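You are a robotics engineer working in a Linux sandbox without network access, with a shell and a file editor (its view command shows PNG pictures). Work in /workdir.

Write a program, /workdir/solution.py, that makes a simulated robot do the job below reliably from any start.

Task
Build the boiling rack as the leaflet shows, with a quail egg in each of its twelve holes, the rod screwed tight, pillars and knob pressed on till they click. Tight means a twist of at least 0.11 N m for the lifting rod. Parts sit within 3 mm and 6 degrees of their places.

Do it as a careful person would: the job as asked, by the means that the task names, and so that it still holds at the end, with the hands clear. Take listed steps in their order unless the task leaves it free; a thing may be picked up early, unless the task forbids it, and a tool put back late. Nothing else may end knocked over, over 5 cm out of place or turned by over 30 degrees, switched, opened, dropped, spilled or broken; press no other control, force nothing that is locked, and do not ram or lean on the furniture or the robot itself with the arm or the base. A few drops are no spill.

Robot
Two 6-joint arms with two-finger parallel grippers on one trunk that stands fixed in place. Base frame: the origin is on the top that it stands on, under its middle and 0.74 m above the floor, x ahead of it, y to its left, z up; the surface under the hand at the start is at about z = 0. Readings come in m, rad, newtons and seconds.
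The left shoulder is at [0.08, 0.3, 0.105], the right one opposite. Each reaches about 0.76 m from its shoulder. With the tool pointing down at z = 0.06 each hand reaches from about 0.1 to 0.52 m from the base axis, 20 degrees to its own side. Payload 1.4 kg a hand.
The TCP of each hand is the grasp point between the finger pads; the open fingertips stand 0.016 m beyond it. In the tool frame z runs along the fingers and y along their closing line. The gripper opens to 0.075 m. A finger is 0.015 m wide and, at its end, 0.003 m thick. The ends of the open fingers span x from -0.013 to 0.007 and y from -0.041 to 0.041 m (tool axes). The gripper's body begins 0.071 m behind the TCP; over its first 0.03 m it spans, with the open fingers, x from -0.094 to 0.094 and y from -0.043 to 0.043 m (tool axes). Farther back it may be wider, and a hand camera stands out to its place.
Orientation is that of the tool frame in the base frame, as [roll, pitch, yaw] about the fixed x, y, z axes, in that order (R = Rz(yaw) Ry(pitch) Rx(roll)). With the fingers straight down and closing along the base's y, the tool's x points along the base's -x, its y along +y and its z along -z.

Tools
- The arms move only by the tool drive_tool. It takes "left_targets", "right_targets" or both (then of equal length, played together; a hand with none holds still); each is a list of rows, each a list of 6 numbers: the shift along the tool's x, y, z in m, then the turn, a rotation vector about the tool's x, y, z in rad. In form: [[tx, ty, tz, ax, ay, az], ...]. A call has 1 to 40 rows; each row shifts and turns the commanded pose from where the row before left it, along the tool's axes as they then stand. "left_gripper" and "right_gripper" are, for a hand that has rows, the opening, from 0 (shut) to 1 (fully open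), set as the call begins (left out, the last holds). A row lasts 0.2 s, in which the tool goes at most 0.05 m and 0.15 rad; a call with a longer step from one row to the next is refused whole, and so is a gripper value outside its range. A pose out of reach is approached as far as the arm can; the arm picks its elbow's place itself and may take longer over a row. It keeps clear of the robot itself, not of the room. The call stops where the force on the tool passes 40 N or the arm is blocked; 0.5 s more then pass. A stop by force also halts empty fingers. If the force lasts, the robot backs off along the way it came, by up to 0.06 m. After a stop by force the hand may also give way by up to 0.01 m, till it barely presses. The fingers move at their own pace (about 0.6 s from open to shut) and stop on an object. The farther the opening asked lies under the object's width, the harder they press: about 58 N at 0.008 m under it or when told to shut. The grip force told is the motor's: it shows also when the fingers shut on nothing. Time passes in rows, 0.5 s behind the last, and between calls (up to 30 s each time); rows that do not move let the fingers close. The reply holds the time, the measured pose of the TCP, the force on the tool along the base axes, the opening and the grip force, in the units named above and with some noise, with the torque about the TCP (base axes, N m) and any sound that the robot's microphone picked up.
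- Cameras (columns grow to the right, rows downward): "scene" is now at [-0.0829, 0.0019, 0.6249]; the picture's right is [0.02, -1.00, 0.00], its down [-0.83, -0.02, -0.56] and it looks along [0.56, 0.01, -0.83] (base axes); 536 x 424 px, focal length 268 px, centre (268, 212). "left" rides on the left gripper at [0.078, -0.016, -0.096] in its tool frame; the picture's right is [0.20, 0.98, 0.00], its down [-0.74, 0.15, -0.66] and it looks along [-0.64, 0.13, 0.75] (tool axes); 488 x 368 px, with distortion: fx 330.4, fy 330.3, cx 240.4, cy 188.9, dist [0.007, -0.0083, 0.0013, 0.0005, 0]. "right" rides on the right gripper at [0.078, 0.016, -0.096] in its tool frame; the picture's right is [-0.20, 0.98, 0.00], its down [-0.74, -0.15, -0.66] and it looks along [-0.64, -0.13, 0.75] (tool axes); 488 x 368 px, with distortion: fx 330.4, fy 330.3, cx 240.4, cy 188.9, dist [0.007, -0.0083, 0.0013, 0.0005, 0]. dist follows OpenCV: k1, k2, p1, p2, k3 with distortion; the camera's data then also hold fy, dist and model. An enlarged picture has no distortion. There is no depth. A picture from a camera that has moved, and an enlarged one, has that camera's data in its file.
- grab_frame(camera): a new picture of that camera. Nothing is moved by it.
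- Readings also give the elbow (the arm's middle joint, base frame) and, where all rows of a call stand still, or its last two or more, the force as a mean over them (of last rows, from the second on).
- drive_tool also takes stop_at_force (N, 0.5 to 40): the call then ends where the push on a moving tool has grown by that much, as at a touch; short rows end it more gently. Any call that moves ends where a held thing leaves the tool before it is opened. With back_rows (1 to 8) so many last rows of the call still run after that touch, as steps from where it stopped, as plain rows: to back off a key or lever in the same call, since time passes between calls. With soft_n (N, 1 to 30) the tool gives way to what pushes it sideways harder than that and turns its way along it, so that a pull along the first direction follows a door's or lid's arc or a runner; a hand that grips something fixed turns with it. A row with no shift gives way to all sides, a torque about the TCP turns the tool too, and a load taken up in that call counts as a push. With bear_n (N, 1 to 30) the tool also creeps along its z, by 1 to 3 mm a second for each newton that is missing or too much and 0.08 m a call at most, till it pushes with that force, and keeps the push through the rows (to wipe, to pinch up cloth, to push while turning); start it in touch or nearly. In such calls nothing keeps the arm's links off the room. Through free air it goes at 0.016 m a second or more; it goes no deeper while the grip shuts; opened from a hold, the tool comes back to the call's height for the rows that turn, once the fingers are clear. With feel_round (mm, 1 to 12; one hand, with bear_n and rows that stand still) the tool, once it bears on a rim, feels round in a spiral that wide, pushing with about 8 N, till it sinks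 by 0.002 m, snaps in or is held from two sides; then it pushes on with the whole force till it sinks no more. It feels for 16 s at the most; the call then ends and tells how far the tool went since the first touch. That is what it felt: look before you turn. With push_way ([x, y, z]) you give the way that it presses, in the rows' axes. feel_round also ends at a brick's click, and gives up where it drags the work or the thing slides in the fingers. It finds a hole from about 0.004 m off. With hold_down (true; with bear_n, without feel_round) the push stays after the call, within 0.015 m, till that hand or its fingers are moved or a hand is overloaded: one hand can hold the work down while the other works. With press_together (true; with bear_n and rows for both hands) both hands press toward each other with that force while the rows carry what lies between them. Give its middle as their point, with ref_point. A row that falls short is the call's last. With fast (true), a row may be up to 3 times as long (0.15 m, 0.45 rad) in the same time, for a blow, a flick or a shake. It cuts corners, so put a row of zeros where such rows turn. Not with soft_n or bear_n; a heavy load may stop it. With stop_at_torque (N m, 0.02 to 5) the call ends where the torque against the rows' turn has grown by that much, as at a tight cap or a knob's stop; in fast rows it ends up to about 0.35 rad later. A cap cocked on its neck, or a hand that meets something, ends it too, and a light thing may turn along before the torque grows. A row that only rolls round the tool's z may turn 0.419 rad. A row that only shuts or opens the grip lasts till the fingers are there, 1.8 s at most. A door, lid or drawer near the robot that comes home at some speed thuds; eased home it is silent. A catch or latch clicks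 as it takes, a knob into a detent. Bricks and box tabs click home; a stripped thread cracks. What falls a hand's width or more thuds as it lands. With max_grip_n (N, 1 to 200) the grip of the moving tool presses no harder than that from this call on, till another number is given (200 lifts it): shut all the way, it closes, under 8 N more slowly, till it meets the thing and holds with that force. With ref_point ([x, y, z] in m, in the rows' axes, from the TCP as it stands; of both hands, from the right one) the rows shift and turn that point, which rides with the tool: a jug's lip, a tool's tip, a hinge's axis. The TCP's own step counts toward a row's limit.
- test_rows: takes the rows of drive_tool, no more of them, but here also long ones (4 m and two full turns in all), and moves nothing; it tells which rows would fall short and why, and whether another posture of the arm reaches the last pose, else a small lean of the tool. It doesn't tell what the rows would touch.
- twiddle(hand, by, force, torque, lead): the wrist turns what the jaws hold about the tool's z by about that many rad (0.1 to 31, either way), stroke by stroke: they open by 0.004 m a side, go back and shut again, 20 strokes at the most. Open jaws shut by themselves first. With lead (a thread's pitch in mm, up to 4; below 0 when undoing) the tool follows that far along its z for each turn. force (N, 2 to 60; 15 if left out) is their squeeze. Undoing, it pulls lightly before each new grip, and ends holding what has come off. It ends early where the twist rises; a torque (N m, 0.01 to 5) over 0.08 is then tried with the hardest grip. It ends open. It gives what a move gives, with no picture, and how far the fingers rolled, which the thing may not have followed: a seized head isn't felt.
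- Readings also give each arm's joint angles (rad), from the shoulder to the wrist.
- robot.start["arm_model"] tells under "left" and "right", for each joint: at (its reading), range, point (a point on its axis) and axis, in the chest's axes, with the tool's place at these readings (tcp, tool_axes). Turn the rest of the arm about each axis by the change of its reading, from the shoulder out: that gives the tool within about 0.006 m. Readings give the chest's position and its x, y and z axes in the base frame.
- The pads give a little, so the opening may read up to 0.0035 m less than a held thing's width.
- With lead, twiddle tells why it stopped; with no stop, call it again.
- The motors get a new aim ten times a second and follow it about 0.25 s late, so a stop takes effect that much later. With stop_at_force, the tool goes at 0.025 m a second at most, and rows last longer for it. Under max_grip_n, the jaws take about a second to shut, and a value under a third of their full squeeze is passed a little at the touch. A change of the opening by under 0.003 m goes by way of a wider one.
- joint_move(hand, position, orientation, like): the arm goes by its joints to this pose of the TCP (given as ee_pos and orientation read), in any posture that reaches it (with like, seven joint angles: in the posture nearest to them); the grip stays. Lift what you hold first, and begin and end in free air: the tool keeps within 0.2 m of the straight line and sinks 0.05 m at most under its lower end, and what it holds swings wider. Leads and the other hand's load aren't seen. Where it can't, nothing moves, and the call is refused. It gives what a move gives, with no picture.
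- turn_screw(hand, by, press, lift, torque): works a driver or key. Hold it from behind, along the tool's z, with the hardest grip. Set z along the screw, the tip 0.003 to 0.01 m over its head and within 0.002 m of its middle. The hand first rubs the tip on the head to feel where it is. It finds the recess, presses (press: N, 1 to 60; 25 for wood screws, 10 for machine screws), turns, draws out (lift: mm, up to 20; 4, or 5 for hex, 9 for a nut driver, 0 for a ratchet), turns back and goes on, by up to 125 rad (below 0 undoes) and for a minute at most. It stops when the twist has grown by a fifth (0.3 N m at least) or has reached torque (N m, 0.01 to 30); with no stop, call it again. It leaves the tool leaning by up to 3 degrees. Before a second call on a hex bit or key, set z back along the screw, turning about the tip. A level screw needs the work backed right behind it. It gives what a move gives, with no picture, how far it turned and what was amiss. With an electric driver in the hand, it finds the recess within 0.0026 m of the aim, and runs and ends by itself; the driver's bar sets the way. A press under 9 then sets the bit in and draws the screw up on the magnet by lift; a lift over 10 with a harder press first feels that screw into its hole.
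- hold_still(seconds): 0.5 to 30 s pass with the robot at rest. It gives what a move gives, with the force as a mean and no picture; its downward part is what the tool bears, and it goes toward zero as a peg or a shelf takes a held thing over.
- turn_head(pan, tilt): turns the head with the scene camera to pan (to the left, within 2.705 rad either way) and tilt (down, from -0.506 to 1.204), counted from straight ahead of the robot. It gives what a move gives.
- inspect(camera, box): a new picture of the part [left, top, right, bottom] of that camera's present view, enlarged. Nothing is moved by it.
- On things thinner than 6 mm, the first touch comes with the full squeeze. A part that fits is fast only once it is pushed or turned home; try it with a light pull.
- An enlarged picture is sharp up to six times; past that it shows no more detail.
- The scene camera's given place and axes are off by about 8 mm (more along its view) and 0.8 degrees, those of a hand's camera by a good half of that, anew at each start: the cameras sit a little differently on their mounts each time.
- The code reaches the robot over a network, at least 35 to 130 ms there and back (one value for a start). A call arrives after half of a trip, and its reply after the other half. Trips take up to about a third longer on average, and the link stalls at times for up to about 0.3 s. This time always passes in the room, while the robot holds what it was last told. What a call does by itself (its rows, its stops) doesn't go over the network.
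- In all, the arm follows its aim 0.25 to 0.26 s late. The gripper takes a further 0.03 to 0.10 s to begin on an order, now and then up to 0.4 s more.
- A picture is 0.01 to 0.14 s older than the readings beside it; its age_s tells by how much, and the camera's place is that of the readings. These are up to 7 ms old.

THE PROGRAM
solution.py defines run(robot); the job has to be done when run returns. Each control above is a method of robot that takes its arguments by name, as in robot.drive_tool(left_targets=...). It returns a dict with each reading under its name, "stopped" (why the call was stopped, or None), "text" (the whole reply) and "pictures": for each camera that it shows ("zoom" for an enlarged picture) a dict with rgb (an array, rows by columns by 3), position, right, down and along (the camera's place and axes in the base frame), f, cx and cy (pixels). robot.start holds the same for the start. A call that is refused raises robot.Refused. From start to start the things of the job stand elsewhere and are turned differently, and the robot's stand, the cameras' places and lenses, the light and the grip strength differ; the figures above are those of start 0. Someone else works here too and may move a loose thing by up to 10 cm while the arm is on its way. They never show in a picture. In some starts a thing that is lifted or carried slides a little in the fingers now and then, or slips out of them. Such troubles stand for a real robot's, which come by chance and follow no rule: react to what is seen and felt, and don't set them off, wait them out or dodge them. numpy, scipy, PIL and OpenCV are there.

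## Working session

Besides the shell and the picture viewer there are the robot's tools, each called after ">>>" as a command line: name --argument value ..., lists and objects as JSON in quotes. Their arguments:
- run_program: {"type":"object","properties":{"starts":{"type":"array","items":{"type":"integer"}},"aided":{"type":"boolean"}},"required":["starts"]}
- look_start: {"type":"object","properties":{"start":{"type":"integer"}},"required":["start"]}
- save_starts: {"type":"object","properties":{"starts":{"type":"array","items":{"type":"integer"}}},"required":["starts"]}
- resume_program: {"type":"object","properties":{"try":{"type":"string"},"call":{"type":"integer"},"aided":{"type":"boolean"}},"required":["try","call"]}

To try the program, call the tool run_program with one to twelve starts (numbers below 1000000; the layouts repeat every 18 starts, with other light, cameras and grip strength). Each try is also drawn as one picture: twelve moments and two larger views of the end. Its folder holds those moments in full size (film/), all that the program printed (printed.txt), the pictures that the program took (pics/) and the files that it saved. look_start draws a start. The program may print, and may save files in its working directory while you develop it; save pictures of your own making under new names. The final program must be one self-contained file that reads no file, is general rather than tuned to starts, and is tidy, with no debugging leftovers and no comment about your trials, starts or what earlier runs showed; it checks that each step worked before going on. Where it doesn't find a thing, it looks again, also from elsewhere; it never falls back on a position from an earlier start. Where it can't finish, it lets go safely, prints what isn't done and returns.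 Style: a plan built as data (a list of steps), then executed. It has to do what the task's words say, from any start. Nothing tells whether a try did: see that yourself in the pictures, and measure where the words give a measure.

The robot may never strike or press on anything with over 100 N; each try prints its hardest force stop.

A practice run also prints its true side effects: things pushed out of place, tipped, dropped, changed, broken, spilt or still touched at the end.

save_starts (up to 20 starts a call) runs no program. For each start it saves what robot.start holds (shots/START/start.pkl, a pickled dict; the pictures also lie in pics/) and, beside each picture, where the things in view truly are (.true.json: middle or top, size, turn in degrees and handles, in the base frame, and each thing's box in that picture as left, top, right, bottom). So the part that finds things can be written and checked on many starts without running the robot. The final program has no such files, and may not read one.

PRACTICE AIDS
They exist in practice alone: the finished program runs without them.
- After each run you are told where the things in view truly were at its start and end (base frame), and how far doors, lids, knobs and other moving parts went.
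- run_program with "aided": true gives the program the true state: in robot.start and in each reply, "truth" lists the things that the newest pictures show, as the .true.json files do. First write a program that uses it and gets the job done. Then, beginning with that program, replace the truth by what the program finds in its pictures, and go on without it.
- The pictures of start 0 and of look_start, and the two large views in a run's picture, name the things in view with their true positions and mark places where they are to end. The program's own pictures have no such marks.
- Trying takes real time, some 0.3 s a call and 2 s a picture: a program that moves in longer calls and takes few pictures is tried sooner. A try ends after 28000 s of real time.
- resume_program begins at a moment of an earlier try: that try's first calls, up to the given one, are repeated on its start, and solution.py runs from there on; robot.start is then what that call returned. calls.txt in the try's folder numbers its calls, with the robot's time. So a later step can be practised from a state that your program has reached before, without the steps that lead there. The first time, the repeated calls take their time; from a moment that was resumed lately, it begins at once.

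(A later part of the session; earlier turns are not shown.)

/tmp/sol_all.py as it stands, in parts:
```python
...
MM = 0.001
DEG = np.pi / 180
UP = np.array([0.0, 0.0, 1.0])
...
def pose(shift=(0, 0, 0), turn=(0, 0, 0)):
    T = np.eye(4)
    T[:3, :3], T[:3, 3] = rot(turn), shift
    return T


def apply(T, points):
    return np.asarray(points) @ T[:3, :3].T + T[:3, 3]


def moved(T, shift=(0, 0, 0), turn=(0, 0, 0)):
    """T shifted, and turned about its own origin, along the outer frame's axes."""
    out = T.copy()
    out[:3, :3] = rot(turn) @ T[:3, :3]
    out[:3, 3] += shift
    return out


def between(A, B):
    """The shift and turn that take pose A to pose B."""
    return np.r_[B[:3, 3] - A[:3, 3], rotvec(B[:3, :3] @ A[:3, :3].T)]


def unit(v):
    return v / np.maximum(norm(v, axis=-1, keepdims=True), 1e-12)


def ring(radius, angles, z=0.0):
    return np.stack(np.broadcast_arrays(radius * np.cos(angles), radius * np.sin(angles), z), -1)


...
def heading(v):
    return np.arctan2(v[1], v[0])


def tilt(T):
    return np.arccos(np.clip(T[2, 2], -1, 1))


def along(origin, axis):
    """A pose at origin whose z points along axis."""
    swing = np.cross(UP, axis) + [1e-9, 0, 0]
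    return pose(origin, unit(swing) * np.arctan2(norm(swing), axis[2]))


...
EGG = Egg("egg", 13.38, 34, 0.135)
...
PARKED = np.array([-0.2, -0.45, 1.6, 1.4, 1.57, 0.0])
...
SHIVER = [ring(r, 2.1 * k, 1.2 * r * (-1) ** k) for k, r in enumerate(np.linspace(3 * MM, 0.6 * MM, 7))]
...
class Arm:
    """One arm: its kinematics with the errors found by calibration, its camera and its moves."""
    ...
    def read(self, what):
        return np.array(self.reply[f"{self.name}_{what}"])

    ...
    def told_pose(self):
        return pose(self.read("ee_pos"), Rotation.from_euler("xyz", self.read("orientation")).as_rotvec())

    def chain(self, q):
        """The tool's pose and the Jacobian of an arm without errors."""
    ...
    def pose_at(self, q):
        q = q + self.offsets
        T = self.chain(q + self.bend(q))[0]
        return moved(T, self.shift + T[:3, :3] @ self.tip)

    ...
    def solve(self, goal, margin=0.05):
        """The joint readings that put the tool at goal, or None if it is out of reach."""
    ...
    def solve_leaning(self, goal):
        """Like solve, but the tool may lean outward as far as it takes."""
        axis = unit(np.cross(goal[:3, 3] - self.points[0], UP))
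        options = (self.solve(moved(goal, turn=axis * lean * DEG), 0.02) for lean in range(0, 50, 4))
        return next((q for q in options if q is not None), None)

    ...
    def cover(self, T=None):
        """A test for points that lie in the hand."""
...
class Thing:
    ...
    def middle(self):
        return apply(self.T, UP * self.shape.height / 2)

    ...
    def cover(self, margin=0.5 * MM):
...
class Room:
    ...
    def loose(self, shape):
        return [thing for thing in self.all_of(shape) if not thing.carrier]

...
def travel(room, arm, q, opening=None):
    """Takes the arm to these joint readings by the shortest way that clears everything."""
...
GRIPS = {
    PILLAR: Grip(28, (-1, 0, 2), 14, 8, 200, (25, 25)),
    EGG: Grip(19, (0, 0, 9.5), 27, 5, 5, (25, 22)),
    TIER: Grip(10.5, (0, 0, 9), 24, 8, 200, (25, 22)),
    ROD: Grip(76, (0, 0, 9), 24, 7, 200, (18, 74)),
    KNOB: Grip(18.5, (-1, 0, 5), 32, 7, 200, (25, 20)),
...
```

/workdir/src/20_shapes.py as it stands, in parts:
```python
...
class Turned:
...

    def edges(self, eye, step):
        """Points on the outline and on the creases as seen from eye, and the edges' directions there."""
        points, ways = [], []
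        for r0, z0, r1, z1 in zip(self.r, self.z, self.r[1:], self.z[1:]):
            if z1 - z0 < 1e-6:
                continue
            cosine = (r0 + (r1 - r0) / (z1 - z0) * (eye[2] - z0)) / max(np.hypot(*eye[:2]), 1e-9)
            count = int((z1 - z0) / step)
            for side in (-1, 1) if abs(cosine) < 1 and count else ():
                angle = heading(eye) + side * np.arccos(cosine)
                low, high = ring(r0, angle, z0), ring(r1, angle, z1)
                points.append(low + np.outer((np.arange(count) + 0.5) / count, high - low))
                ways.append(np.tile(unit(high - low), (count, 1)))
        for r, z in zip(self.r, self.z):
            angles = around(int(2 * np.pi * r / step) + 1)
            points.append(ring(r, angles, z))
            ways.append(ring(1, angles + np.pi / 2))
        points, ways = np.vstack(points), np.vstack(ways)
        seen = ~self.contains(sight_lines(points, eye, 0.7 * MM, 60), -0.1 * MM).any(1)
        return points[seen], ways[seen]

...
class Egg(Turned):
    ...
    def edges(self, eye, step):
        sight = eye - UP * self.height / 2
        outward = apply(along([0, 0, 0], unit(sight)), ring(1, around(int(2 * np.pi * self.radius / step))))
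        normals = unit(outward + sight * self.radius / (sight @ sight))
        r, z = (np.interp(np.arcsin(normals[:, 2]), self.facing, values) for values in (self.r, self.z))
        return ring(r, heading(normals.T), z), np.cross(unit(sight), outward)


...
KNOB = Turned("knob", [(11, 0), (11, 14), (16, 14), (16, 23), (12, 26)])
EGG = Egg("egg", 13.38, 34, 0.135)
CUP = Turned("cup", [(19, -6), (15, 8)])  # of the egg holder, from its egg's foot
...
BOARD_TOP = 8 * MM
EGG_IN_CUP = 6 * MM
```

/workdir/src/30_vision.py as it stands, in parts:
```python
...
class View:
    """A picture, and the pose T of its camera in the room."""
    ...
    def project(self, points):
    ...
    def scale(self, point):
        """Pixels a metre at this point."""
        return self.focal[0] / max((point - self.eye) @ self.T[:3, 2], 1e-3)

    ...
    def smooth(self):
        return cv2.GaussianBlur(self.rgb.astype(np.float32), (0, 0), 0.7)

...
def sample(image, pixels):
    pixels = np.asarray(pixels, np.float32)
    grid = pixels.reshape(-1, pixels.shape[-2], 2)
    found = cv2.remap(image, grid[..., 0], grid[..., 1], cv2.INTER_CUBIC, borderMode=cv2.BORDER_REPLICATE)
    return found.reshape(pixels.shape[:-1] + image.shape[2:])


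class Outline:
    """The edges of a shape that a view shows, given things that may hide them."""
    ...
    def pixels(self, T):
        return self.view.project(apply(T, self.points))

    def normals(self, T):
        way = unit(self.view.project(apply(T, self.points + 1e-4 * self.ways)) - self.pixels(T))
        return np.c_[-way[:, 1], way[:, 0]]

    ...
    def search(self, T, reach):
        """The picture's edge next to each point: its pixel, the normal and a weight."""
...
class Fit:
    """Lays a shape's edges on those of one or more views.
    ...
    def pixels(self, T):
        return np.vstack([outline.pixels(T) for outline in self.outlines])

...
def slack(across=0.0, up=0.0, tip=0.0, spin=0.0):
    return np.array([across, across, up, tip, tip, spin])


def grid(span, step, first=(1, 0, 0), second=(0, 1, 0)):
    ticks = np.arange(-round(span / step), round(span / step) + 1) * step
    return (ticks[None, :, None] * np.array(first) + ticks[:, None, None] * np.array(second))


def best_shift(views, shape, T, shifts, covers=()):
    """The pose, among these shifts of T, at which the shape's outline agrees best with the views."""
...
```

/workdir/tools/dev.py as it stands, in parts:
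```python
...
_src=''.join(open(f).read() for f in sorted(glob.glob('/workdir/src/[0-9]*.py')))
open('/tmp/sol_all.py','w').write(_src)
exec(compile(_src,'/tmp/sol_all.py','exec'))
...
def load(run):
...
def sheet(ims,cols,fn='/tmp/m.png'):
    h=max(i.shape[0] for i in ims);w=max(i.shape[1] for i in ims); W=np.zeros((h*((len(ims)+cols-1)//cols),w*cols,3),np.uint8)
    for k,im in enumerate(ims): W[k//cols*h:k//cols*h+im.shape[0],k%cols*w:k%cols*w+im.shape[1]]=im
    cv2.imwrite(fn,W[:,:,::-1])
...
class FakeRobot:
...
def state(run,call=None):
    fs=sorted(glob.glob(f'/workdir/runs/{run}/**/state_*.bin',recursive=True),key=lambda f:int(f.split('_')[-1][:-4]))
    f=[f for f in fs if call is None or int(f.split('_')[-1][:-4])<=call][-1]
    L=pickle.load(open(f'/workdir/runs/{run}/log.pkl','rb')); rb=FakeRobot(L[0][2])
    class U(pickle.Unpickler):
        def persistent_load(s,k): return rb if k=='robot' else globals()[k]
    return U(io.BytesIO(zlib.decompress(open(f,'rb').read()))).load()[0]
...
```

```bash
cd /workdir && sed -i 's/Egg("egg", 13.38, 34, 0.135)/Egg("egg", 13.24, 33.6, 0.135)/; s/^EGG_IN_CUP = 6 \* MM/EGG_IN_CUP = 5.7 * MM/' src/20_shapes.py
cat > /tmp/fr.py <<'E'
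exec(open('/workdir/tools/dev.py').read())
D=[]
for s in (0,2,11,14,16):
    L=pickle.load(open(f'/workdir/runs/012_start{s}/log.pkl','rb')); rb=FakeRobot(L[0][2])
    for name in ('left','right'):
        arm=Arm(rb,name); aim=arm.home.copy(); C=arm.chain(aim)[0]; q0=arm.joints
        for i,(n,k,r) in enumerate(L[1:],1):
            if n!='drive_tool' or name+'_targets' not in k: continue
            aims=[aim]
            for row in k[name+'_targets']:
                C=C@pose(row[:3],row[3:]); a=aims[-1].copy()
                for _ in range(5):
                    T,J=arm.chain(a); a=a+np.linalg.solve(J,between(T,C))
                aims.append(a)
            arm.reply=r; aim=aims[-1]
            D.append((s,name,i,np.array(aims),q0,arm.joints,arm.read('ft_force'),arm.read('torque'),arm.chain(arm.joints)[1])); q0=arm.joints
            if r['stopped']: break
pickle.dump(D,open('/tmp/fr.pkl','wb'))
E
python3 /tmp/fr.py; cat > /tmp/b.py <<'E'
import pickle,numpy as np
np.set_printoptions(suppress=True,precision=1,linewidth=200)
D=pickle.load(open('/tmp/fr.pkl','rb'))
for s in (0,2,11,14,16):
  for name in ('left','right'):
    out=[]
    for j in range(6):
        v={1:[],-1:[]}
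        for d in D:
            if d[:2]!=(s,name): continue
            a=d[3][:,j]; dd=np.diff(a); 
            if len(dd)<2: continue
            sg=np.sign(dd[-1]); n=0
            while n<len(dd) and np.sign(dd[-1-n])==sg: n+=1
            if sg and abs(a[-1]-a[-1-n])>0.035: v[int(sg)].append((a[-1]-d[5][j])*1e3)
        out.append('%5.1f/%5.1f(%.1f)'%(np.median(v[1] or [np.nan]),np.median(v[-1] or [np.nan]),np.std(v[1]+[-x for x in v[-1]])))
    print(s,name[0],*out)
E
python3 /tmp/b.py
```

```text
0 l   1.2/ -5.0(7.1)   9.4/-11.5(9.0)  10.7/-11.6(14.6)   5.4/  0.5(21.1)   7.0/ -7.0(2.3)   6.3/ -2.5(4.2)
0 r   2.2/ -2.8(4.5)   7.9/ -8.0(10.4)  12.2/ -3.7(17.0)   2.0/ -6.1(10.4)   3.7/ -6.9(3.1)   2.8/ -5.0(4.8)
2 l   3.3/ -5.9(3.3)   8.4/ -5.5(4.5)   5.8/ -5.9(5.8)   2.9/ -4.5(3.9)   8.0/-10.0(3.1)   3.6/ -3.1(2.2)
2 r   3.3/ -3.1(3.0)  14.4/ -1.8(6.8)   3.8/-16.9(9.2)   8.1/ -4.1(5.1)   7.9/ -6.6(3.7)   3.8/ -8.1(3.5)
11 l   2.5/ -3.2(4.1)  11.5/ -5.6(6.6)   4.0/ -6.0(10.0)   4.7/ -4.6(6.0)   3.7/ -6.0(2.7)   5.4/ -7.6(4.5)
11 r   0.3/ -6.0(4.2)   7.8/ -8.3(5.1)   6.0/ -7.8(7.2)   0.1/ -2.8(4.6)   6.2/ -8.4(2.1)   3.5/ -5.0(3.1)
14 l  -1.5/ -0.5(9.2)   8.7/ -7.4(6.7)   4.8/-11.6(10.2)   7.5/ -2.6(7.8)   6.3/ -7.2(4.5)   5.1/-14.3(8.5)
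14 r   0.4/ -3.3(6.7)   7.6/-10.0(10.8)   6.7/ -4.7(19.3)   7.8/ -2.4(11.3)   5.2/ -8.5(6.3)   2.3/ -8.3(7.1)
16 l   4.8/ -1.0(4.5)   7.2/ -4.1(4.7)   5.1/-10.1(6.0)   6.5/ -2.2(4.4)   5.6/ -3.2(3.7)   5.8/ -4.0(3.8)
16 r   0.8/ -3.7(3.6)  12.1/ -1.7(7.0)   2.5/-14.5(7.4)   5.6/ -0.1(5.4)   5.2/ -6.0(2.5)   2.6/ -5.4(4.0)
```

```bash
cd /workdir && python3 - <<'E'
s=open('/tmp/fr.py').read()
s=s.replace("arm.chain(arm.joints)[1]));","arm.chain(arm.joints)[1],between(arm.chain(arm.joints)[0],arm.told_pose()),between(arm.told_pose(),C),arm.told_pose()));")
open('/tmp/fr.py','w').write(s)
E
python3 /tmp/fr.py; cat > /tmp/c.py <<'E'
import pickle,numpy as np
np.set_printoptions(suppress=True,precision=1,linewidth=200)
D=pickle.load(open('/tmp/fr.pkl','rb'))
print('model err',np.std([d[9] for d in D],0)*1e3)
for d in D:
    if d[:2]==(11,'left') and (d[2]<60 or 205<d[2]<250) or d[:2]==(14,'right') and 110<d[2]<160: print(d[2],len(d[3])-1,'pos',d[11][:3,3]*1e3,'lag',d[10][:3]*1e3,'lagq',(d[3][-1]-d[5])*1e3,'dq',np.clip((d[5]-d[4])*1e3,-99,99).round(),'F',d[6])
E
python3 /tmp/c.py
```

```text
model err [0.2 0.2 0.3 1.  1.  1. ]
1 8 pos [257.2 340.2 275.6] lag [ 0.7 -0.4 -2.2] lagq [  4.  -7.  15. -12.   3.   2.] dq [-99. -99.  99. -17.   1. -99.] F [ 0.9 -0.7  1.8]
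43 13 pos [442.8 293.  104.4] lag [ 2.4 -2.7 -3.9] lagq [  5.3  10.9   2.7 -10.9  -8.4  -5.2] dq [ 99.  99. -99. -99. -99. -99.] F [0.4 0.9 0.4]
44 1 pos [443.4 292.5 104.1] lag [ 1.8 -2.2 -3.6] lagq [ 2.3 10.9  2.7 -8.9 -6.4 -5.2] dq [ 3.  0.  0. -2. -2.  0.] F [-0.6  1.   0. ]
46 7 pos [396.   15.5 121.5] lag [ 0.2 -1.3 -2.3] lagq [  3.9  13.6 -12.2   4.7   4.3   9.2] dq [ 99.  99. -99.  99.  99.  99.] F [ 2.2 -1.3  0.7]
47 1 pos [396.7  16.  121.5] lag [-0.5 -1.8 -2.3] lagq [  4.9  13.6 -12.2   6.7   4.3   9.2] dq [-1.  0.  0. -2.  0.  0.] F [-1.2 -0.5 -0.4]
49 9 pos [351.9 278.4 110. ] lag [-1.  -1.6 -0.5] lagq [ 2.4 -8.9 11.2 -9.6 -0.6 13.8] dq [-99. -99.  99. -99. -63.  99.] F [ 2.5 -0.8  1.7]
50 1 pos [351.8 278.5 109.8] lag [-0.9 -1.7 -0.3] lagq [ 2.4 -8.9  9.2 -9.6 -1.6 13.8] dq [0. 0. 2. 0. 1. 0.] F [ 1.5 -1.1  0.2]
52 6 pos [318.4  57.8 115. ] lag [-0.6  0.  -1.6] lagq [-0.4  3.8  1.1  1.2 -2.7  1.1] dq [ 99.  99. -99.  99. -99.  99.] F [-2.6  0.4 -1.2]
53 1 pos [318.   57.4 114.6] lag [-0.2  0.4 -1.2] lagq [-2.4  1.8  1.1  1.2 -3.7 -0.9] dq [2. 2. 0. 0. 1. 2.] F [-1.4  1.9 -0.9]
55 5 pos [253.   23.4 104.7] lag [-0.7 -0.   0.4] lagq [ 2.5 -5.6  5.1 -4.4  3.6  4.1] dq [ 99. -99.  99. -99.  99.  99.] F [ 2.7 -1.7  1.9]
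56 1 pos [253.   23.4 104.5] lag [-0.7 -0.   0.6] lagq [ 2.5 -7.6  5.1 -4.4  3.6  4.1] dq [0. 2. 0. 0. 0. 0.] F [-0.1 -2.3  0.7]
58 9 pos [305.  191.5 107. ] lag [-1.8  1.2 -1.3] lagq [-6.1 -3.8  4.   6.5 -6.   4.7] dq [-99. -99.  99.  30. -99.  99.] F [ 2.2 -2.5  1.6]
59 1 pos [304.6 191.7 106.9] lag [-1.4  1.  -1.2] lagq [-4.1  0.2  2.   6.5 -6.   2.7] dq [-2. -4.  2.  0.  0.  2.] F [ 1.1 -1.4 -0.2]
212 15 pos [143.6 153.5  79.2] lag [-0.2 -0.5 -3.6] lagq [ -1.1  12.1   5.2  -8.5  -6.  -13.4] dq [ 99.  99.  99. -99. -30. -99.] F [ 0.9 -0.7  1. ]
214 7 pos [144.3 150.4  32.5] lag [-0.5 -0.8 -1.9] lagq [ 0.5  6.6  0.4 -4.7 -4.  -2.8] dq [  3.  72.  99. -99.  -2.  -6.] F [ 0.4 -0.2  1.6]
216 2 pos [144.4 149.5  30.8] lag [-1.2 -0.5 -0.4] lagq [ 2.3  2.1 -0.6 -0.7 -4.  -1. ] dq [ 2.  7.  0. -5.  0.  2.] F [ 0.5 -1.   1. ]
218 8 pos [143.3 150.9  31.5] lag [-0.1 -1.5  0.7] lagq [ 2.2 -2.  -4.6  0.2 -0.   6.2] dq [ 2.  0.  0.  7.  0. -2.] F [-0.3  0.  -0.7]
220 8 pos [143.5 149.9  33.1] lag [-0.3 -2.1  0.1] lagq [ 4.   0.2 -3.9 -3.2 -0.   5. ] dq [ 1.  3. -9.  7.  0.  4.] F [0.7 0.2 0.5]
222 2 pos [143.3 150.   33.2] lag [-0.1 -2.2 -0. ] lagq [ 4.   2.2 -3.9 -3.2 -0.   3. ] dq [ 0. -2.  0.  0.  0.  2.] F [ 0.4  1.8 -0.6]
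223 4 pos [142.6 150.6  57.4] lag [ 0.6 -3.1  2.6] lagq [  2.    1.5 -12.9   4.8  -2.    2. ] dq [  2. -35. -75.  99.   2.   3.] F [ 0.4 -0.6 -1.2]
225 17 pos [385.4  -1.4  65. ] lag [ 2.6 -0.8 -3.9] lagq [ -3.1  24.2 -26.3  10.9  -0.6   6.1] dq [-99.  99. -99.  99.  -9.  99.] F [ 4.1 -3.5  0.6]
228 3 pos [387.   -1.7  49.5] lag [ 0.1 -0.7 -6.6] lagq [-1.5 20.1 -7.9  2.6 -6.8 -2.4] dq [ -7.  12.  44. -53. -15.  -5.] F [ 1.8 -1.6  1. ]
230 1 pos [386.9  -1.9  49.2] lag [-0.2 -0.7 -7.4] lagq [-1.2 17.2  1.7 -5.6 -7.9 -0.1] dq [0. 0. 0. 0. 0. 0.] F [ 0.2 -0.6  0.5]
232 1 pos [386.9  -1.8  49.2] lag [-0.4 -0.9 -7.1] lagq [-0.8 19.1 -2.6 -1.  -8.   0.3] dq [0. 0. 0. 0. 0. 0.] F [-0.1  0.4  0.4]
234 1 pos [386.4  -1.8  48.4] lag [ 0.  -0.9 -6.2] lagq [-2.3 19.1 -7.1  0.4 -7.   0.8] dq [ 2.  0.  4. -1.  0.  0.] F [-0.9  0.1  0.9]
236 1 pos [386.4  -1.7  48.3] lag [-0.8 -1.5 -6.3] lagq [ 1.3 17.8 -4.  -0.9 -7.9  0.4] dq [-2.  0.  0.  0.  0.  0.] F [ 0.3 -0.7  0.5]
238 1 pos [386.4  -1.7  48.2] lag [-0.2 -0.8 -6.1] lagq [-1.  16.5 -5.3 -0.  -8.8  0. ] dq [0. 2. 0. 0. 0. 0.] F [-0.3  0.4  1. ]
240 1 pos [386.2  -1.8  46.4] lag [-0.  -0.7 -5.1] lagq [-0.9 15.2 -5.  -0.4 -6.3  0.1] dq [ 0.  3.  0.  0. -2.  0.] F [-3.9  3.  -0.5]
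242 1 pos [386.1  -2.2  46.5] lag [-0.5 -0.  -5.3] lagq [ 0.1 15.4 -5.   4.  -4.6  1.1] dq [ 0.  0.  0. -2.  0.  0.] F [ 0.1 -0.3  0.7]
244 1 pos [386.1  -1.7  46.3] lag [ 0.2 -0.9 -4.1] lagq [-0.2 14.  -7.   1.4 -4.6  0.9] dq [0. 0. 0. 2. 0. 0.] F [-1.2  0.4 -0.5]
246 1 pos [386.   -1.8  46.3] lag [-0.  -0.5 -4. ] lagq [-0.7 13.1 -5.4  1.6 -6.   0.3] dq [0. 0. 0. 0. 0. 0.] F [-1.9  1.   0.8]
248 1 pos [386.   -1.8  46.3] lag [-0.1 -0.6 -3.9] lagq [-0.5 13.7 -6.7  2.8 -5.9  0.5] dq [0. 0. 0. 0. 0. 0.] F [-2.4  1.3 -0.4]
111 8 pos [ 251.1 -210.3   30.7] lag [-0.8 -1.3  0.1] lagq [-1.8 -5.7  3.3  0.9  1.6 -1.8] dq [-2.  0.  5. -2. -2. -2.] F [ 0.6  0.1 -0.6]
113 2 pos [ 249.7 -211.4   31.9] lag [ 0.2 -0.8 -0.7] lagq [-1.3 -0.1  3.2 -3.2  1.4 -1.3] dq [-2. -7.  0.  7.  0. -2.] F [1.1 0.5 0.8]
115 2 pos [ 249.7 -211.4   32. ] lag [ 0.2 -0.8 -0.8] lagq [-1.3 -0.1  3.2 -3.2  1.4 -1.3] dq [0. 0. 0. 0. 0. 0.] F [-0.6  1.2  1.4]
116 4 pos [ 247.8 -211.8   56.4] lag [ 1.8 -0.6  2.3] lagq [-3.7 -8.5 -3.3  0.9  1.6 -1.6] dq [  2. -30. -75.  99.   0.   0.] F [ 0.  -0.3 -1.8]
118 9 pos [384.5  14.   64.7] lag [-1.9  3.2 -6.3] lagq [ 6.7 15.9 -4.  -3.  -6.3  2.1] dq [ 99.  99. -99.  99. -23. -99.] F [-4.1 -4.1 -1.8]
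121 3 pos [384.   16.9  45. ] lag [-2.8  0.6 -6.8] lagq [ 3.9  9.9 10.8 -6.  -2.9  4.2] dq [  0.   1.  75. -77. -17.   2.] F [-2.7 -4.6 -1. ]
123 1 pos [383.5  17.2  44.5] lag [-2.9  0.3 -6.7] lagq [ 4.3 12.   6.4 -2.3 -4.2  5. ] dq [ 0. -1.  4. -2.  0.  0.] F [3.1 2.6 0.6]
125 1 pos [383.2  16.9  43.9] lag [-2.7  0.7 -5.4] lagq [ 4.4  8.6  6.9 -3.1 -4.7  5.1] dq [0. 1. 1. 0. 0. 0.] F [0.3 0.6 0.1]
127 1 pos [382.4  17.4  43.6] lag [-1.8  0.4 -5.1] lagq [ 3.  10.1  4.1 -1.7 -3.6  5.5] dq [2. 0. 0. 0. 0. 0.] F [-2.7 -3.1 -0.4]
129 1 pos [382.3  17.3  43.3] lag [-2.1  1.3 -4.5] lagq [ 4.5  8.3  3.7 -3.3 -4.3  3.2] dq [ 0.  2. -1.  2.  0.  2.] F [-2.7 -3.5 -0.2]
131 1 pos [382.3  17.3  43.4] lag [-2.1  1.4 -4.5] lagq [ 4.6  8.5  2.9 -2.8 -4.1  5.3] dq [0. 0. 0. 0. 0. 0.] F [-3.  -2.8 -0.5]
133 1 pos [382.3  17.4  43.3] lag [-2.2  1.2 -4.4] lagq [ 4.6  8.3  3.1 -2.8 -3.9  5.2] dq [0. 0. 0. 0. 0. 0.] F [-3.3 -3.4  0. ]
135 1 pos [382.3  17.4  43.3] lag [-2.2  1.2 -4.4] lagq [ 4.5  8.5  2.9 -2.5 -4.1  5.1] dq [0. 0. 0. 0. 0. 0.] F [-2.1 -2.  -1.2]
137 8 pos [381.8  19.2  36.1] lag [-1.5 -1.4  3.1] lagq [  1.5 -10.1   5.    7.5   4.8   2.4] dq [  4.   4.  22. -28.  -2.   3.] F [2.2 2.2 0.6]
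139 8 pos [380.7  17.3  39. ] lag [-1.7  0.2  2.2] lagq [ 5.1 -2.5 -6.  11.2  2.9  2. ] dq [ -2. -12.  11.   2.   2.   2.] F [ 1.3  2.3 -0.3]
141 8 pos [379.6  17.6  40.8] lag [ 0.2  0.9 -0.3] lagq [  2.3   6.5 -11.9   6.3   3.    4.2] dq [ 3.  0. -7. 10.  0. -2.] F [2.2 1.4 0.9]
143 8 pos [381.3  19.4  42.8] lag [-0.   0.7 -4.2] lagq [ 2.5 10.5 -1.6 -2.9  1.   0.4] dq [  0.  10. -28.  14.   2.   4.] F [-1.8 -3.3 -0.1]
145 8 pos [382.1  19.9  34.6] lag [-1.4 -0.2 -1. ] lagq [ 2.7  1.   4.   2.2  0.  -0.4] dq [  0.   7.  19. -26.   1.   1.] F [2.7 2.3 2.5]
147 8 pos [380.   18.6  37.8] lag [-0.8  0.1 -0.9] lagq [ 1.6  1.8  1.6 -0.8  0.1  0.5] dq [ 2. -9.  4. 11.  0.  0.] F [-1.3 -1.3 -0.1]
149 2 pos [380.9  19.7  39.7] lag [-1.6 -0.6 -3. ] lagq [1.9 3.7 4.3 1.8 0.1 0.8] dq [ 0.  2. -9.  1.  0.  0.] F [0.4 0.3 0.2]
151 8 pos [381.   19.8  36.5] lag [-1.3 -0.3 -0.4] lagq [ 2.  -3.3  6.1  0.   0.1  0.9] dq [  0.   2.   9. -10.   0.   0.] F [-1.2 -1.1 -0.3]
153 8 pos [380.5  19.4  37.1] lag [-1.4 -0.6  0.5] lagq [ 1.7 -7.   8.9 -0.7  0.1  0.6] dq [ 0.  0. -2.  5.  0.  0.] F [ 1.1  0.8 -0.2]
158 2 pos [380.1  19.3  37.8] lag [-1.  -0.5 -0.2] lagq [ 1.7 -7.  12.9 -5.7 -1.9 -1.4] dq [ 0.  0. -4.  5.  2.  2.] F [-1.6 -1.7 -0.7]
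159 3 pos [379.6  17.5  61.4] lag [-0.7  0.7  2. ] lagq [ 1.7  1.2 -8.8  6.2  2.1  2.6] dq [  0.   1. -97.  99.  -2.  -2.] F [-2.6 -3.1 -1.4]
```

```bash
cd /workdir && grep -h "travel" runs/012_start*/printed.txt | cut -c1-60 | tr '\n' '|'; cat > /tmp/a.py <<'E'
src=open('/workdir/tools/dev.py').read().replace("open('/tmp/sol_all.py','w')","_src=_src.replace('                cost = max(cost, (wanted','                TR.append((len(options),(wanted-gap)/0.003,risk-max(e[1] for e in ends),gap*1e3,*at*1e3))\\n                cost = max(cost, (wanted');TR=[]\nopen('/tmp/sol_all.py','w')")
exec(src)
room=state('012_start11',104); arm=room.arms[1]
thing = sorted(room.loose(EGG), key=lambda t: t.middle[1])[0]
tool=GRIPS[EGG].tool(thing.T,90*DEG,0)
try: travel(room,arm,arm.solve_leaning(moved(tool,UP*0.045)),0.037)
except AttributeError: pass
TR=np.array(TR)
for k in range(16):
    t=TR[TR[:,0]==k]; print(t[np.argmax(t[:,1:3].max(1))].round(1))
print(arm.pose_at(PARKED))
E
python3 /tmp/a.py
```

```text
  101: travel right option 16 cost 4.398|  108: travel right option 16 cost 3.496|  121: travel right option 16 cost 0.944|  104: travel right option 16 cost 2.778|  211: travel left option 16 cost 2.035|  257: travel left option 16 cost 3.79|  42: travel left option 16 cost 1.122|  73: travel right option 16 cost 0.972|  71: travel right option 16 cost 2.155|  102: travel right option 16 cost 2.689|   travel right option 16 cost 2.778
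[   0.     2.8    0.    -7.4  255.4 -274.   206.6]
[   1.     3.9    0.   -10.9  251.9 -274.5  212.8]
[   2.     3.9    0.   -10.9  251.9 -274.5  212.8]
[   3.     3.9    0.   -10.9  251.9 -274.5  212.8]
[   4.     5.8    0.   -15.1  243.3 -266.3  217.1]
[   5.     5.8    0.   -15.1  243.3 -266.3  217.1]
[   6.     5.8    0.   -15.1  243.3 -266.3  217.1]
[   7.     8.7    0.   -23.2  235.8 -262.3  230.6]
[   8.     8.7    0.   -23.2  235.8 -262.3  230.6]
[   9.     8.7    0.   -23.2  235.8 -262.3  230.6]
[  10.    11.5    0.   -31.6  232.1 -262.6  249.3]
[  11.    11.5    0.   -31.6  232.1 -262.6  249.3]
[  12.    11.5    0.   -31.6  232.1 -262.6  249.3]
[  13.    13.3    0.   -36.5  230.4 -261.   271. ]
[  14.    13.3    0.   -36.5  230.4 -261.   271. ]
[  15.    13.3    0.   -36.5  230.4 -261.   271. ]
[[-0.816  0.18   0.55   0.251]
 [ 0.15   0.984 -0.099 -0.333]
 [-0.559  0.001 -0.829  0.274]
 [ 0.     0.     0.     1.   ]]
```

```bash
cd /workdir && cat >> src/30_vision.py <<'E'

class Speckles:
    """The pattern on an egg's shell, which shows how the egg has turned since."""

    def __init__(self, view, T):
        self.pivot = UP * 0.54 * EGG.height
        flat = grid(0.8, 0.05).reshape(-1, 3)
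        flat = flat[norm(flat, axis=1) < 0.8]
        sight = along([0, 0, 0], unit(apply(inv(T), view.eye) - self.pivot))
        self.points = EGG.surface(apply(sight, flat + np.outer(np.sqrt(1 - norm(flat, axis=1) ** 2), UP)))
        self.shades = unit(sample(self.pattern(view, T), view.project(apply(T, self.points))))

    @staticmethod
    def pattern(view, T):
        millimetre = view.scale(T[:3, 3]) * MM
        mask = np.zeros(view.rgb.shape[:2], np.float32)
        cv2.fillConvexPoly(mask, cv2.convexHull(Outline(view, EGG, T).pixels(T).astype(np.int32)), 1)
        mask = cv2.erode(mask, np.ones((5, 5)))
        fine, coarse = (cv2.GaussianBlur(np.log(view.smooth[..., 1] + 10) * mask, (0, 0), width * millimetre)
                        / (cv2.GaussianBlur(mask, (0, 0), width * millimetre) + 1e-6) for width in (0.35, 1.2))
        return np.tanh((fine - coarse) / 0.04) * mask

    def match(self, view, T):
        """The pose T, turned till the pattern agrees best with the view, and how well it agrees."""
        pattern, pivot = self.pattern(view, T), apply(T, self.pivot)
        for span, step in [(20, 4), (3, 1), (0.6, 0.3)]:
            ticks = np.arange(-span, span + 0.01, step) * DEG
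            turns = Rotation.from_rotvec(np.stack(np.meshgrid(ticks, ticks, ticks), -1).reshape(-1, 3))
            spokes = (apply(T, self.points) - pivot) @ turns.inv().as_matrix()
            agreement = unit(sample(pattern, view.project(pivot + spokes))) @ self.shades
            T = pose(pivot, turns[np.argmax(agreement)].as_rotvec()) @ pose(-pivot) @ T
        return T, agreement.max()

E
python3 - <<'E'
s=open('/workdir/src/20_shapes.py').read()
s=s.replace('''        normals = unit(outward + sight * self.radius / (sight @ sight))
        r, z = (np.interp(np.arcsin(normals[:, 2]), self.facing, values) for values in (self.r, self.z))
        return ring(r, heading(normals.T), z), np.cross(unit(sight), outward)
''','''        return self.surface(unit(outward + sight * self.radius / (sight @ sight))), np.cross(unit(sight), outward)
''').replace('''    def edges(self, eye, step):
        sight = eye - UP * self.height / 2''','''    def surface(self, normals):
        r, z = (np.interp(np.arcsin(normals[:, 2]), self.facing, values) for values in (self.r, self.z))
        return ring(r, heading(normals.T), z)

    def edges(self, eye, step):
        sight = eye - UP * self.height / 2''')
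open('/workdir/src/20_shapes.py','w').write(s)
E
cat > /tmp/a.py <<'E'
exec(open('/workdir/tools/dev.py').read())
import re,time
ims=[]
for s in (0,2,11,14,16):
    L,P=load(f'012_start{s}'); room=state(f'012_start{s}',115); P={p['call']:p for p in P}
    txt=open(f'/workdir/runs/012_start{s}/printed.txt').read()
    for blk in txt.split('plan egg')[1:]:
        if 'SEAT' not in blk: continue
        arm=room.arms[0 if 'left' in blk.split('\n')[0] else 1]
        c0=int(re.search(r'(\d+): gripped',blk)[1])-1; cl=[int(c) for c in re.findall(r'(\d+): load',blk)]; tr=re.findall(r'(\d+): TRUTH fresh.*LEAN (\d+)',blk)
        out=[]
        for k,c in enumerate([c0]+cl+[int(tr[-1][0])-1]):
            arm.reply=P[c]['read']; v=View(P[c],arm.T@arm.mount); cov=[arm.cover()]
            if k==0: T=pose(apply(arm.T,GRIPS[EGG].pinch)-UP*0.019)
            elif k<4: T=arm.T@loc
            T=best_shift([v],EGG,T,grid(3*MM,0.15*MM,v.T[:3,0],v.T[:3,1]),cov)
            f=Fit([v],EGG,T,slack(2*MM,2*MM,1e-4),cov,0.6*MM); T=f.T
            if k==0: sp=Speckles(v,T); a=1
            else: t=time.time(); T,a=sp.match(v,T); t=time.time()-t
            loc=inv(arm.T)@T
            out.append('%.2f %4.1f (%.2f)'%(f.share,tilt(T)/DEG,a))
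            if k in(0,4) and s in (2,14):
                p=np.clip(128+100*sp.pattern(v,T),0,255).astype(np.uint8); ims+=[cv2.resize(np.vstack([v.rgb[:,60:-60],np.dstack([p]*3)[:,60:-60]]),None,fx=.4,fy=.4,interpolation=cv2.INTER_AREA)]
        print(s,' | '.join(out),'truth',[x[1] for x in tr])
print(t); sheet(ims,12)
E
python3 /tmp/a.py
```

```text
0 0.84  0.0 (1.00) | 0.92  0.6 (0.78) | 0.94  0.3 (0.70) | 0.80  0.7 (0.71) | 0.77  5.4 (0.69) truth ['2', '0', '3']
0 0.75  0.0 (1.00) | 0.79  1.0 (0.93) | 0.64  1.4 (0.80) | 0.80  1.1 (0.80) | 0.71  6.2 (0.76) truth ['1', '2', '6']
0 0.68  0.0 (1.00) | 0.70  0.9 (0.82) | 0.66  1.8 (0.76) | 0.68  1.8 (0.83) | 0.81  1.5 (0.86) truth ['2', '1', '1']
2 0.87  0.0 (1.00) | 0.90  0.0 (0.83) | 0.90  0.8 (0.80) | 0.83  0.5 (0.81) | 0.64 16.1 (0.73) truth ['0', '0', '13']
2 0.86  0.0 (1.00) | 0.70  2.7 (0.89) | 0.87  2.8 (0.88) | 0.88  2.7 (0.87) | 0.57  8.3 (0.75) truth ['3', '2', '6']
2 0.75  0.0 (1.00) | 0.61  6.2 (0.88) | 0.91  6.3 (0.79) | 0.86  7.2 (0.80) | 0.95  7.6 (0.79) truth ['5', '6', '7']
2 0.89  0.0 (1.00) | 0.72  2.9 (0.92) | 0.84  3.9 (0.83) | 0.86  4.1 (0.87) | 0.58  3.5 (0.81) truth ['2', '3', '7']
2 0.90  0.0 (1.00) | 0.88  1.0 (0.95) | 0.84  0.4 (0.90) | 0.88  0.6 (0.92) | 0.73  6.1 (0.93) truth ['1', '0', '3']
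2 0.94  0.0 (1.00) | 0.67  1.2 (0.94) | 0.78  1.2 (0.84) | 0.90  1.4 (0.83) | 0.73  1.4 (0.85) truth ['1', '0', '2']
11 0.90  0.0 (1.00) | 0.86  1.0 (0.85) | 0.75  1.4 (0.82) | 0.86  1.2 (0.83) | 0.65 10.5 (0.82) truth ['1', '1', '8']
11 0.73  0.0 (1.00) | 0.69  0.9 (0.88) | 0.81  1.4 (0.90) | 0.90  2.0 (0.92) | 0.75  4.9 (0.94) truth ['1', '3', '7']
11 0.66  0.0 (1.00) | 0.67  0.9 (0.93) | 0.76  0.5 (0.83) | 0.73  0.6 (0.80) | 0.76  0.6 (0.89) truth ['1', '2', '0']
14 0.86  0.0 (1.00) | 0.90  0.6 (0.85) | 0.61  0.7 (0.75) | 0.84  0.6 (0.75) | 0.54 15.3 (0.75) truth ['0', '0', '14']
14 0.83  0.0 (1.00) | 0.86  0.6 (0.86) | 0.88  0.8 (0.92) | 0.77  3.6 (0.92) | 0.82  4.6 (0.87) truth ['2', '5', '7']
14 0.69  0.0 (1.00) | 0.74  0.7 (0.83) | 0.72  1.0 (0.78) | 0.68  0.8 (0.78) | 0.75  4.8 (0.78) truth ['1', '1', '0']
14 0.89  0.0 (1.00) | 0.93  0.6 (0.91) | 0.74  0.9 (0.85) | 0.81  4.2 (0.87) | 0.40  9.3 (0.82) truth ['0', '3', '3']Traceback (most recent call last):
  File "/tmp/a.py", line 13, in <module>
    arm.reply=P[c]['read']; v=View(P[c],arm.T@arm.mount); cov=[arm.cover()]
              ~^^^
KeyError: 322
```

View /tmp/m.png

```text
The path /tmp/m.png does not exist. Please provide a valid path.
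```

```bash
cd /workdir && for s in 0 2 11 14 16; do grep -B1 -A1 "gripped" runs/012_start$s/printed.txt | grep -v "^--" | sed 's/.*pick error/err/; s/.*gripped/w/; s/.*moved/mv/' | paste - - - | sed 's/  */ /g' | cut -c1-150; done
```

```text
err [0.17 0.18 0.47]	w 25.8 6.4	mv [ 0.53 0.1 -0.08 0.01 0.01 -0.16] pinch [0.12 0.09 9.96]
err [0.08 0.08 1.01]	w 26.4 6.6	mv [ 0.16 -0.12 0.27 -0.01 -0.02 -0.1 ] pinch [-0.23 -0.09 10.64]
err [-0.96 -0.23 -0.12]	w 26.2 5.7	mv [-0.27 1.13 -0.05 0.05 0.01 -0.24] pinch [-0.8 0.22 9.33]
err [0.41 0.17 0.14]	w 29.8 6.7	 [217 drive_tool] stopped in row 4 (left hand): the held thing left the tool; the commanded pose is now the measured o
err [ 0.42 -0.16 0.18]	w 26.2 5.5	mv [-0.11 0.25 0.01 0.02 -0. -0.11] pinch [0.32 0.28 9.69]
err [-0.23 -0.04 -0.05]	w 25.7 9.2	mv [-0.73 -0.17 -0.93 -0.03 -0.02 0.14] pinch [-1.57 0.06 7.69]
err [ 0.36 -0.19 -0.59]	w 26.2 6.0	mv [ 0.94 0.4 0.04 -0.01 -0.01 -0.01] pinch [0.65 0.09 8.71]
err [0.86 0.02 1.04]	w 27.9 3.5	mv [-0.34 -0.24 0.87 0.01 -0.02 -0.05] pinch [-1.03 -0.14 8.65]
err [ 0.52 -0.2 -0.11]	w 26.2 9.1	mv [-0. 0.44 0.17 -0.01 0. 0.09] pinch [ 0.46 -0.12 9.56]
err [-1.01 0.22 -0.51]	w 26.1 8.9	mv [ 0.5 0.26 -0.38 -0.05 -0.01 0.25] pinch [-0.99 -0.31 8.52]
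err [-0.34 -0.1 0.17]	w 26.1 5.9	mv [-1.18 -0.54 0.42 0.01 -0.03 0.06] pinch [-0.87 -0.16 10.45]
err [ 0.75 -0.21 -0.16]	w 26.3 6.4	mv [ 0.13 0.43 -0.08 0.01 -0.02 -0.13] pinch [0.77 0.32 9.26]
err [ 1.05 -0.28 -0.3 ]	w 25.7 9.3	mv [-0.62 -0.17 0.66 -0.02 -0.01 0.07] pinch [0.01 0.11 9.19]
err [-0.25 -0.34 -0.38]	w 26.0 6.6	mv [-0.21 -0.07 0.56 0.04 -0.02 -0.26] pinch [-0.66 -0.1 9.68]
err [-0.75 0.25 0.35]	w 26.2 6.1	mv [-0.03 -0.54 -0.33 0.02 -0.01 0.06] pinch [-0.67 -0.28 9.81]
err [-1.13 0.35 0.71]	w 26.1 6.4	mv [-0.11 -0.01 0.12 0.01 -0.01 -0.23] pinch [-1.24 0.35 10.33]
err [-0.86 -0.23 0.49]	w 26.1 5.9	mv [-0.29 0.36 0.24 -0.03 -0.03 0.03] pinch [-1.14 0.25 10.23]
err [-0.52 0.05 -0.45]	w 25.7 8.3	mv [-0.87 0.57 0.71 -0.02 -0.03 -0.1 ] pinch [-1.3 0.11 10.21]
err [ 0.08 0.34 -0.24]	w 26.0 6.2	mv [ 0.07 -0.64 -0.11 -0.04 0. 0.14] pinch [ 0.14 -0.32 9.15]
err [ 0.4 -0.79 1.24]	w 26.0 6.8	mv [ 0.07 -0.08 -0.31 0.04 -0. -0.08] pinch [ 1.44 -0.44 10.23]
err [ 0.33 -0.33 0.33]	w 25.7 9.0	mv [-0.04 0.24 0.11 -0. -0.02 0.21] pinch [ 0.04 -0.38 10.01]
err [-0.2 0.3 -0.34]	w 26.3 6.9	mv [-0.03 -0.83 -0.18 -0. -0.03 0.07] pinch [ 0.3 -0.49 8.88]
err [-0.09 -0.11 -0. ]	w 26.0 6.1	mv [ 0.09 0.54 -0.05 -0.01 0.02 0.02] pinch [-0.01 0.42 9.44]
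err [-0.8 0.35 -0.42]	w 26.3 9.5	mv [-0.59 -0.66 0.24 0. -0.02 0.02] pinch [-1.08 0.28 9.26]
err [-0.05 0.31 0.55]	w 26.2 6.4	mv [-1.2 -0.11 0.91 0. -0.03 -0.19] pinch [-0.74 0.11 10.84]
err [-1.46 -0.07 -1.02]	w 26.1 6.7	mv [ 0.57 -0.21 0.07 -0.02 -0. 0.1 ] pinch [-1.23 -0.22 8.95]
err [-0.22 -0.13 0.13]	w 26.2 6.5	mv [-0.14 -0.19 -0.2 -0.02 -0.02 0.07] pinch [-0.2 -0.18 9.84]
err [ 0.08 -0.07 0.2 ]	w 26.0 6.2	mv [-0. 0.17 0.06 -0.01 -0.03 0.21] pinch [ 0.34 -0.18 9.73]
err [ 0.42 -0.04 0.7 ]	w 26.4 5.7	mv [-0. -0.3 0.02 0. -0. 0.01] pinch [ 0.42 -0.33 10.21]
```

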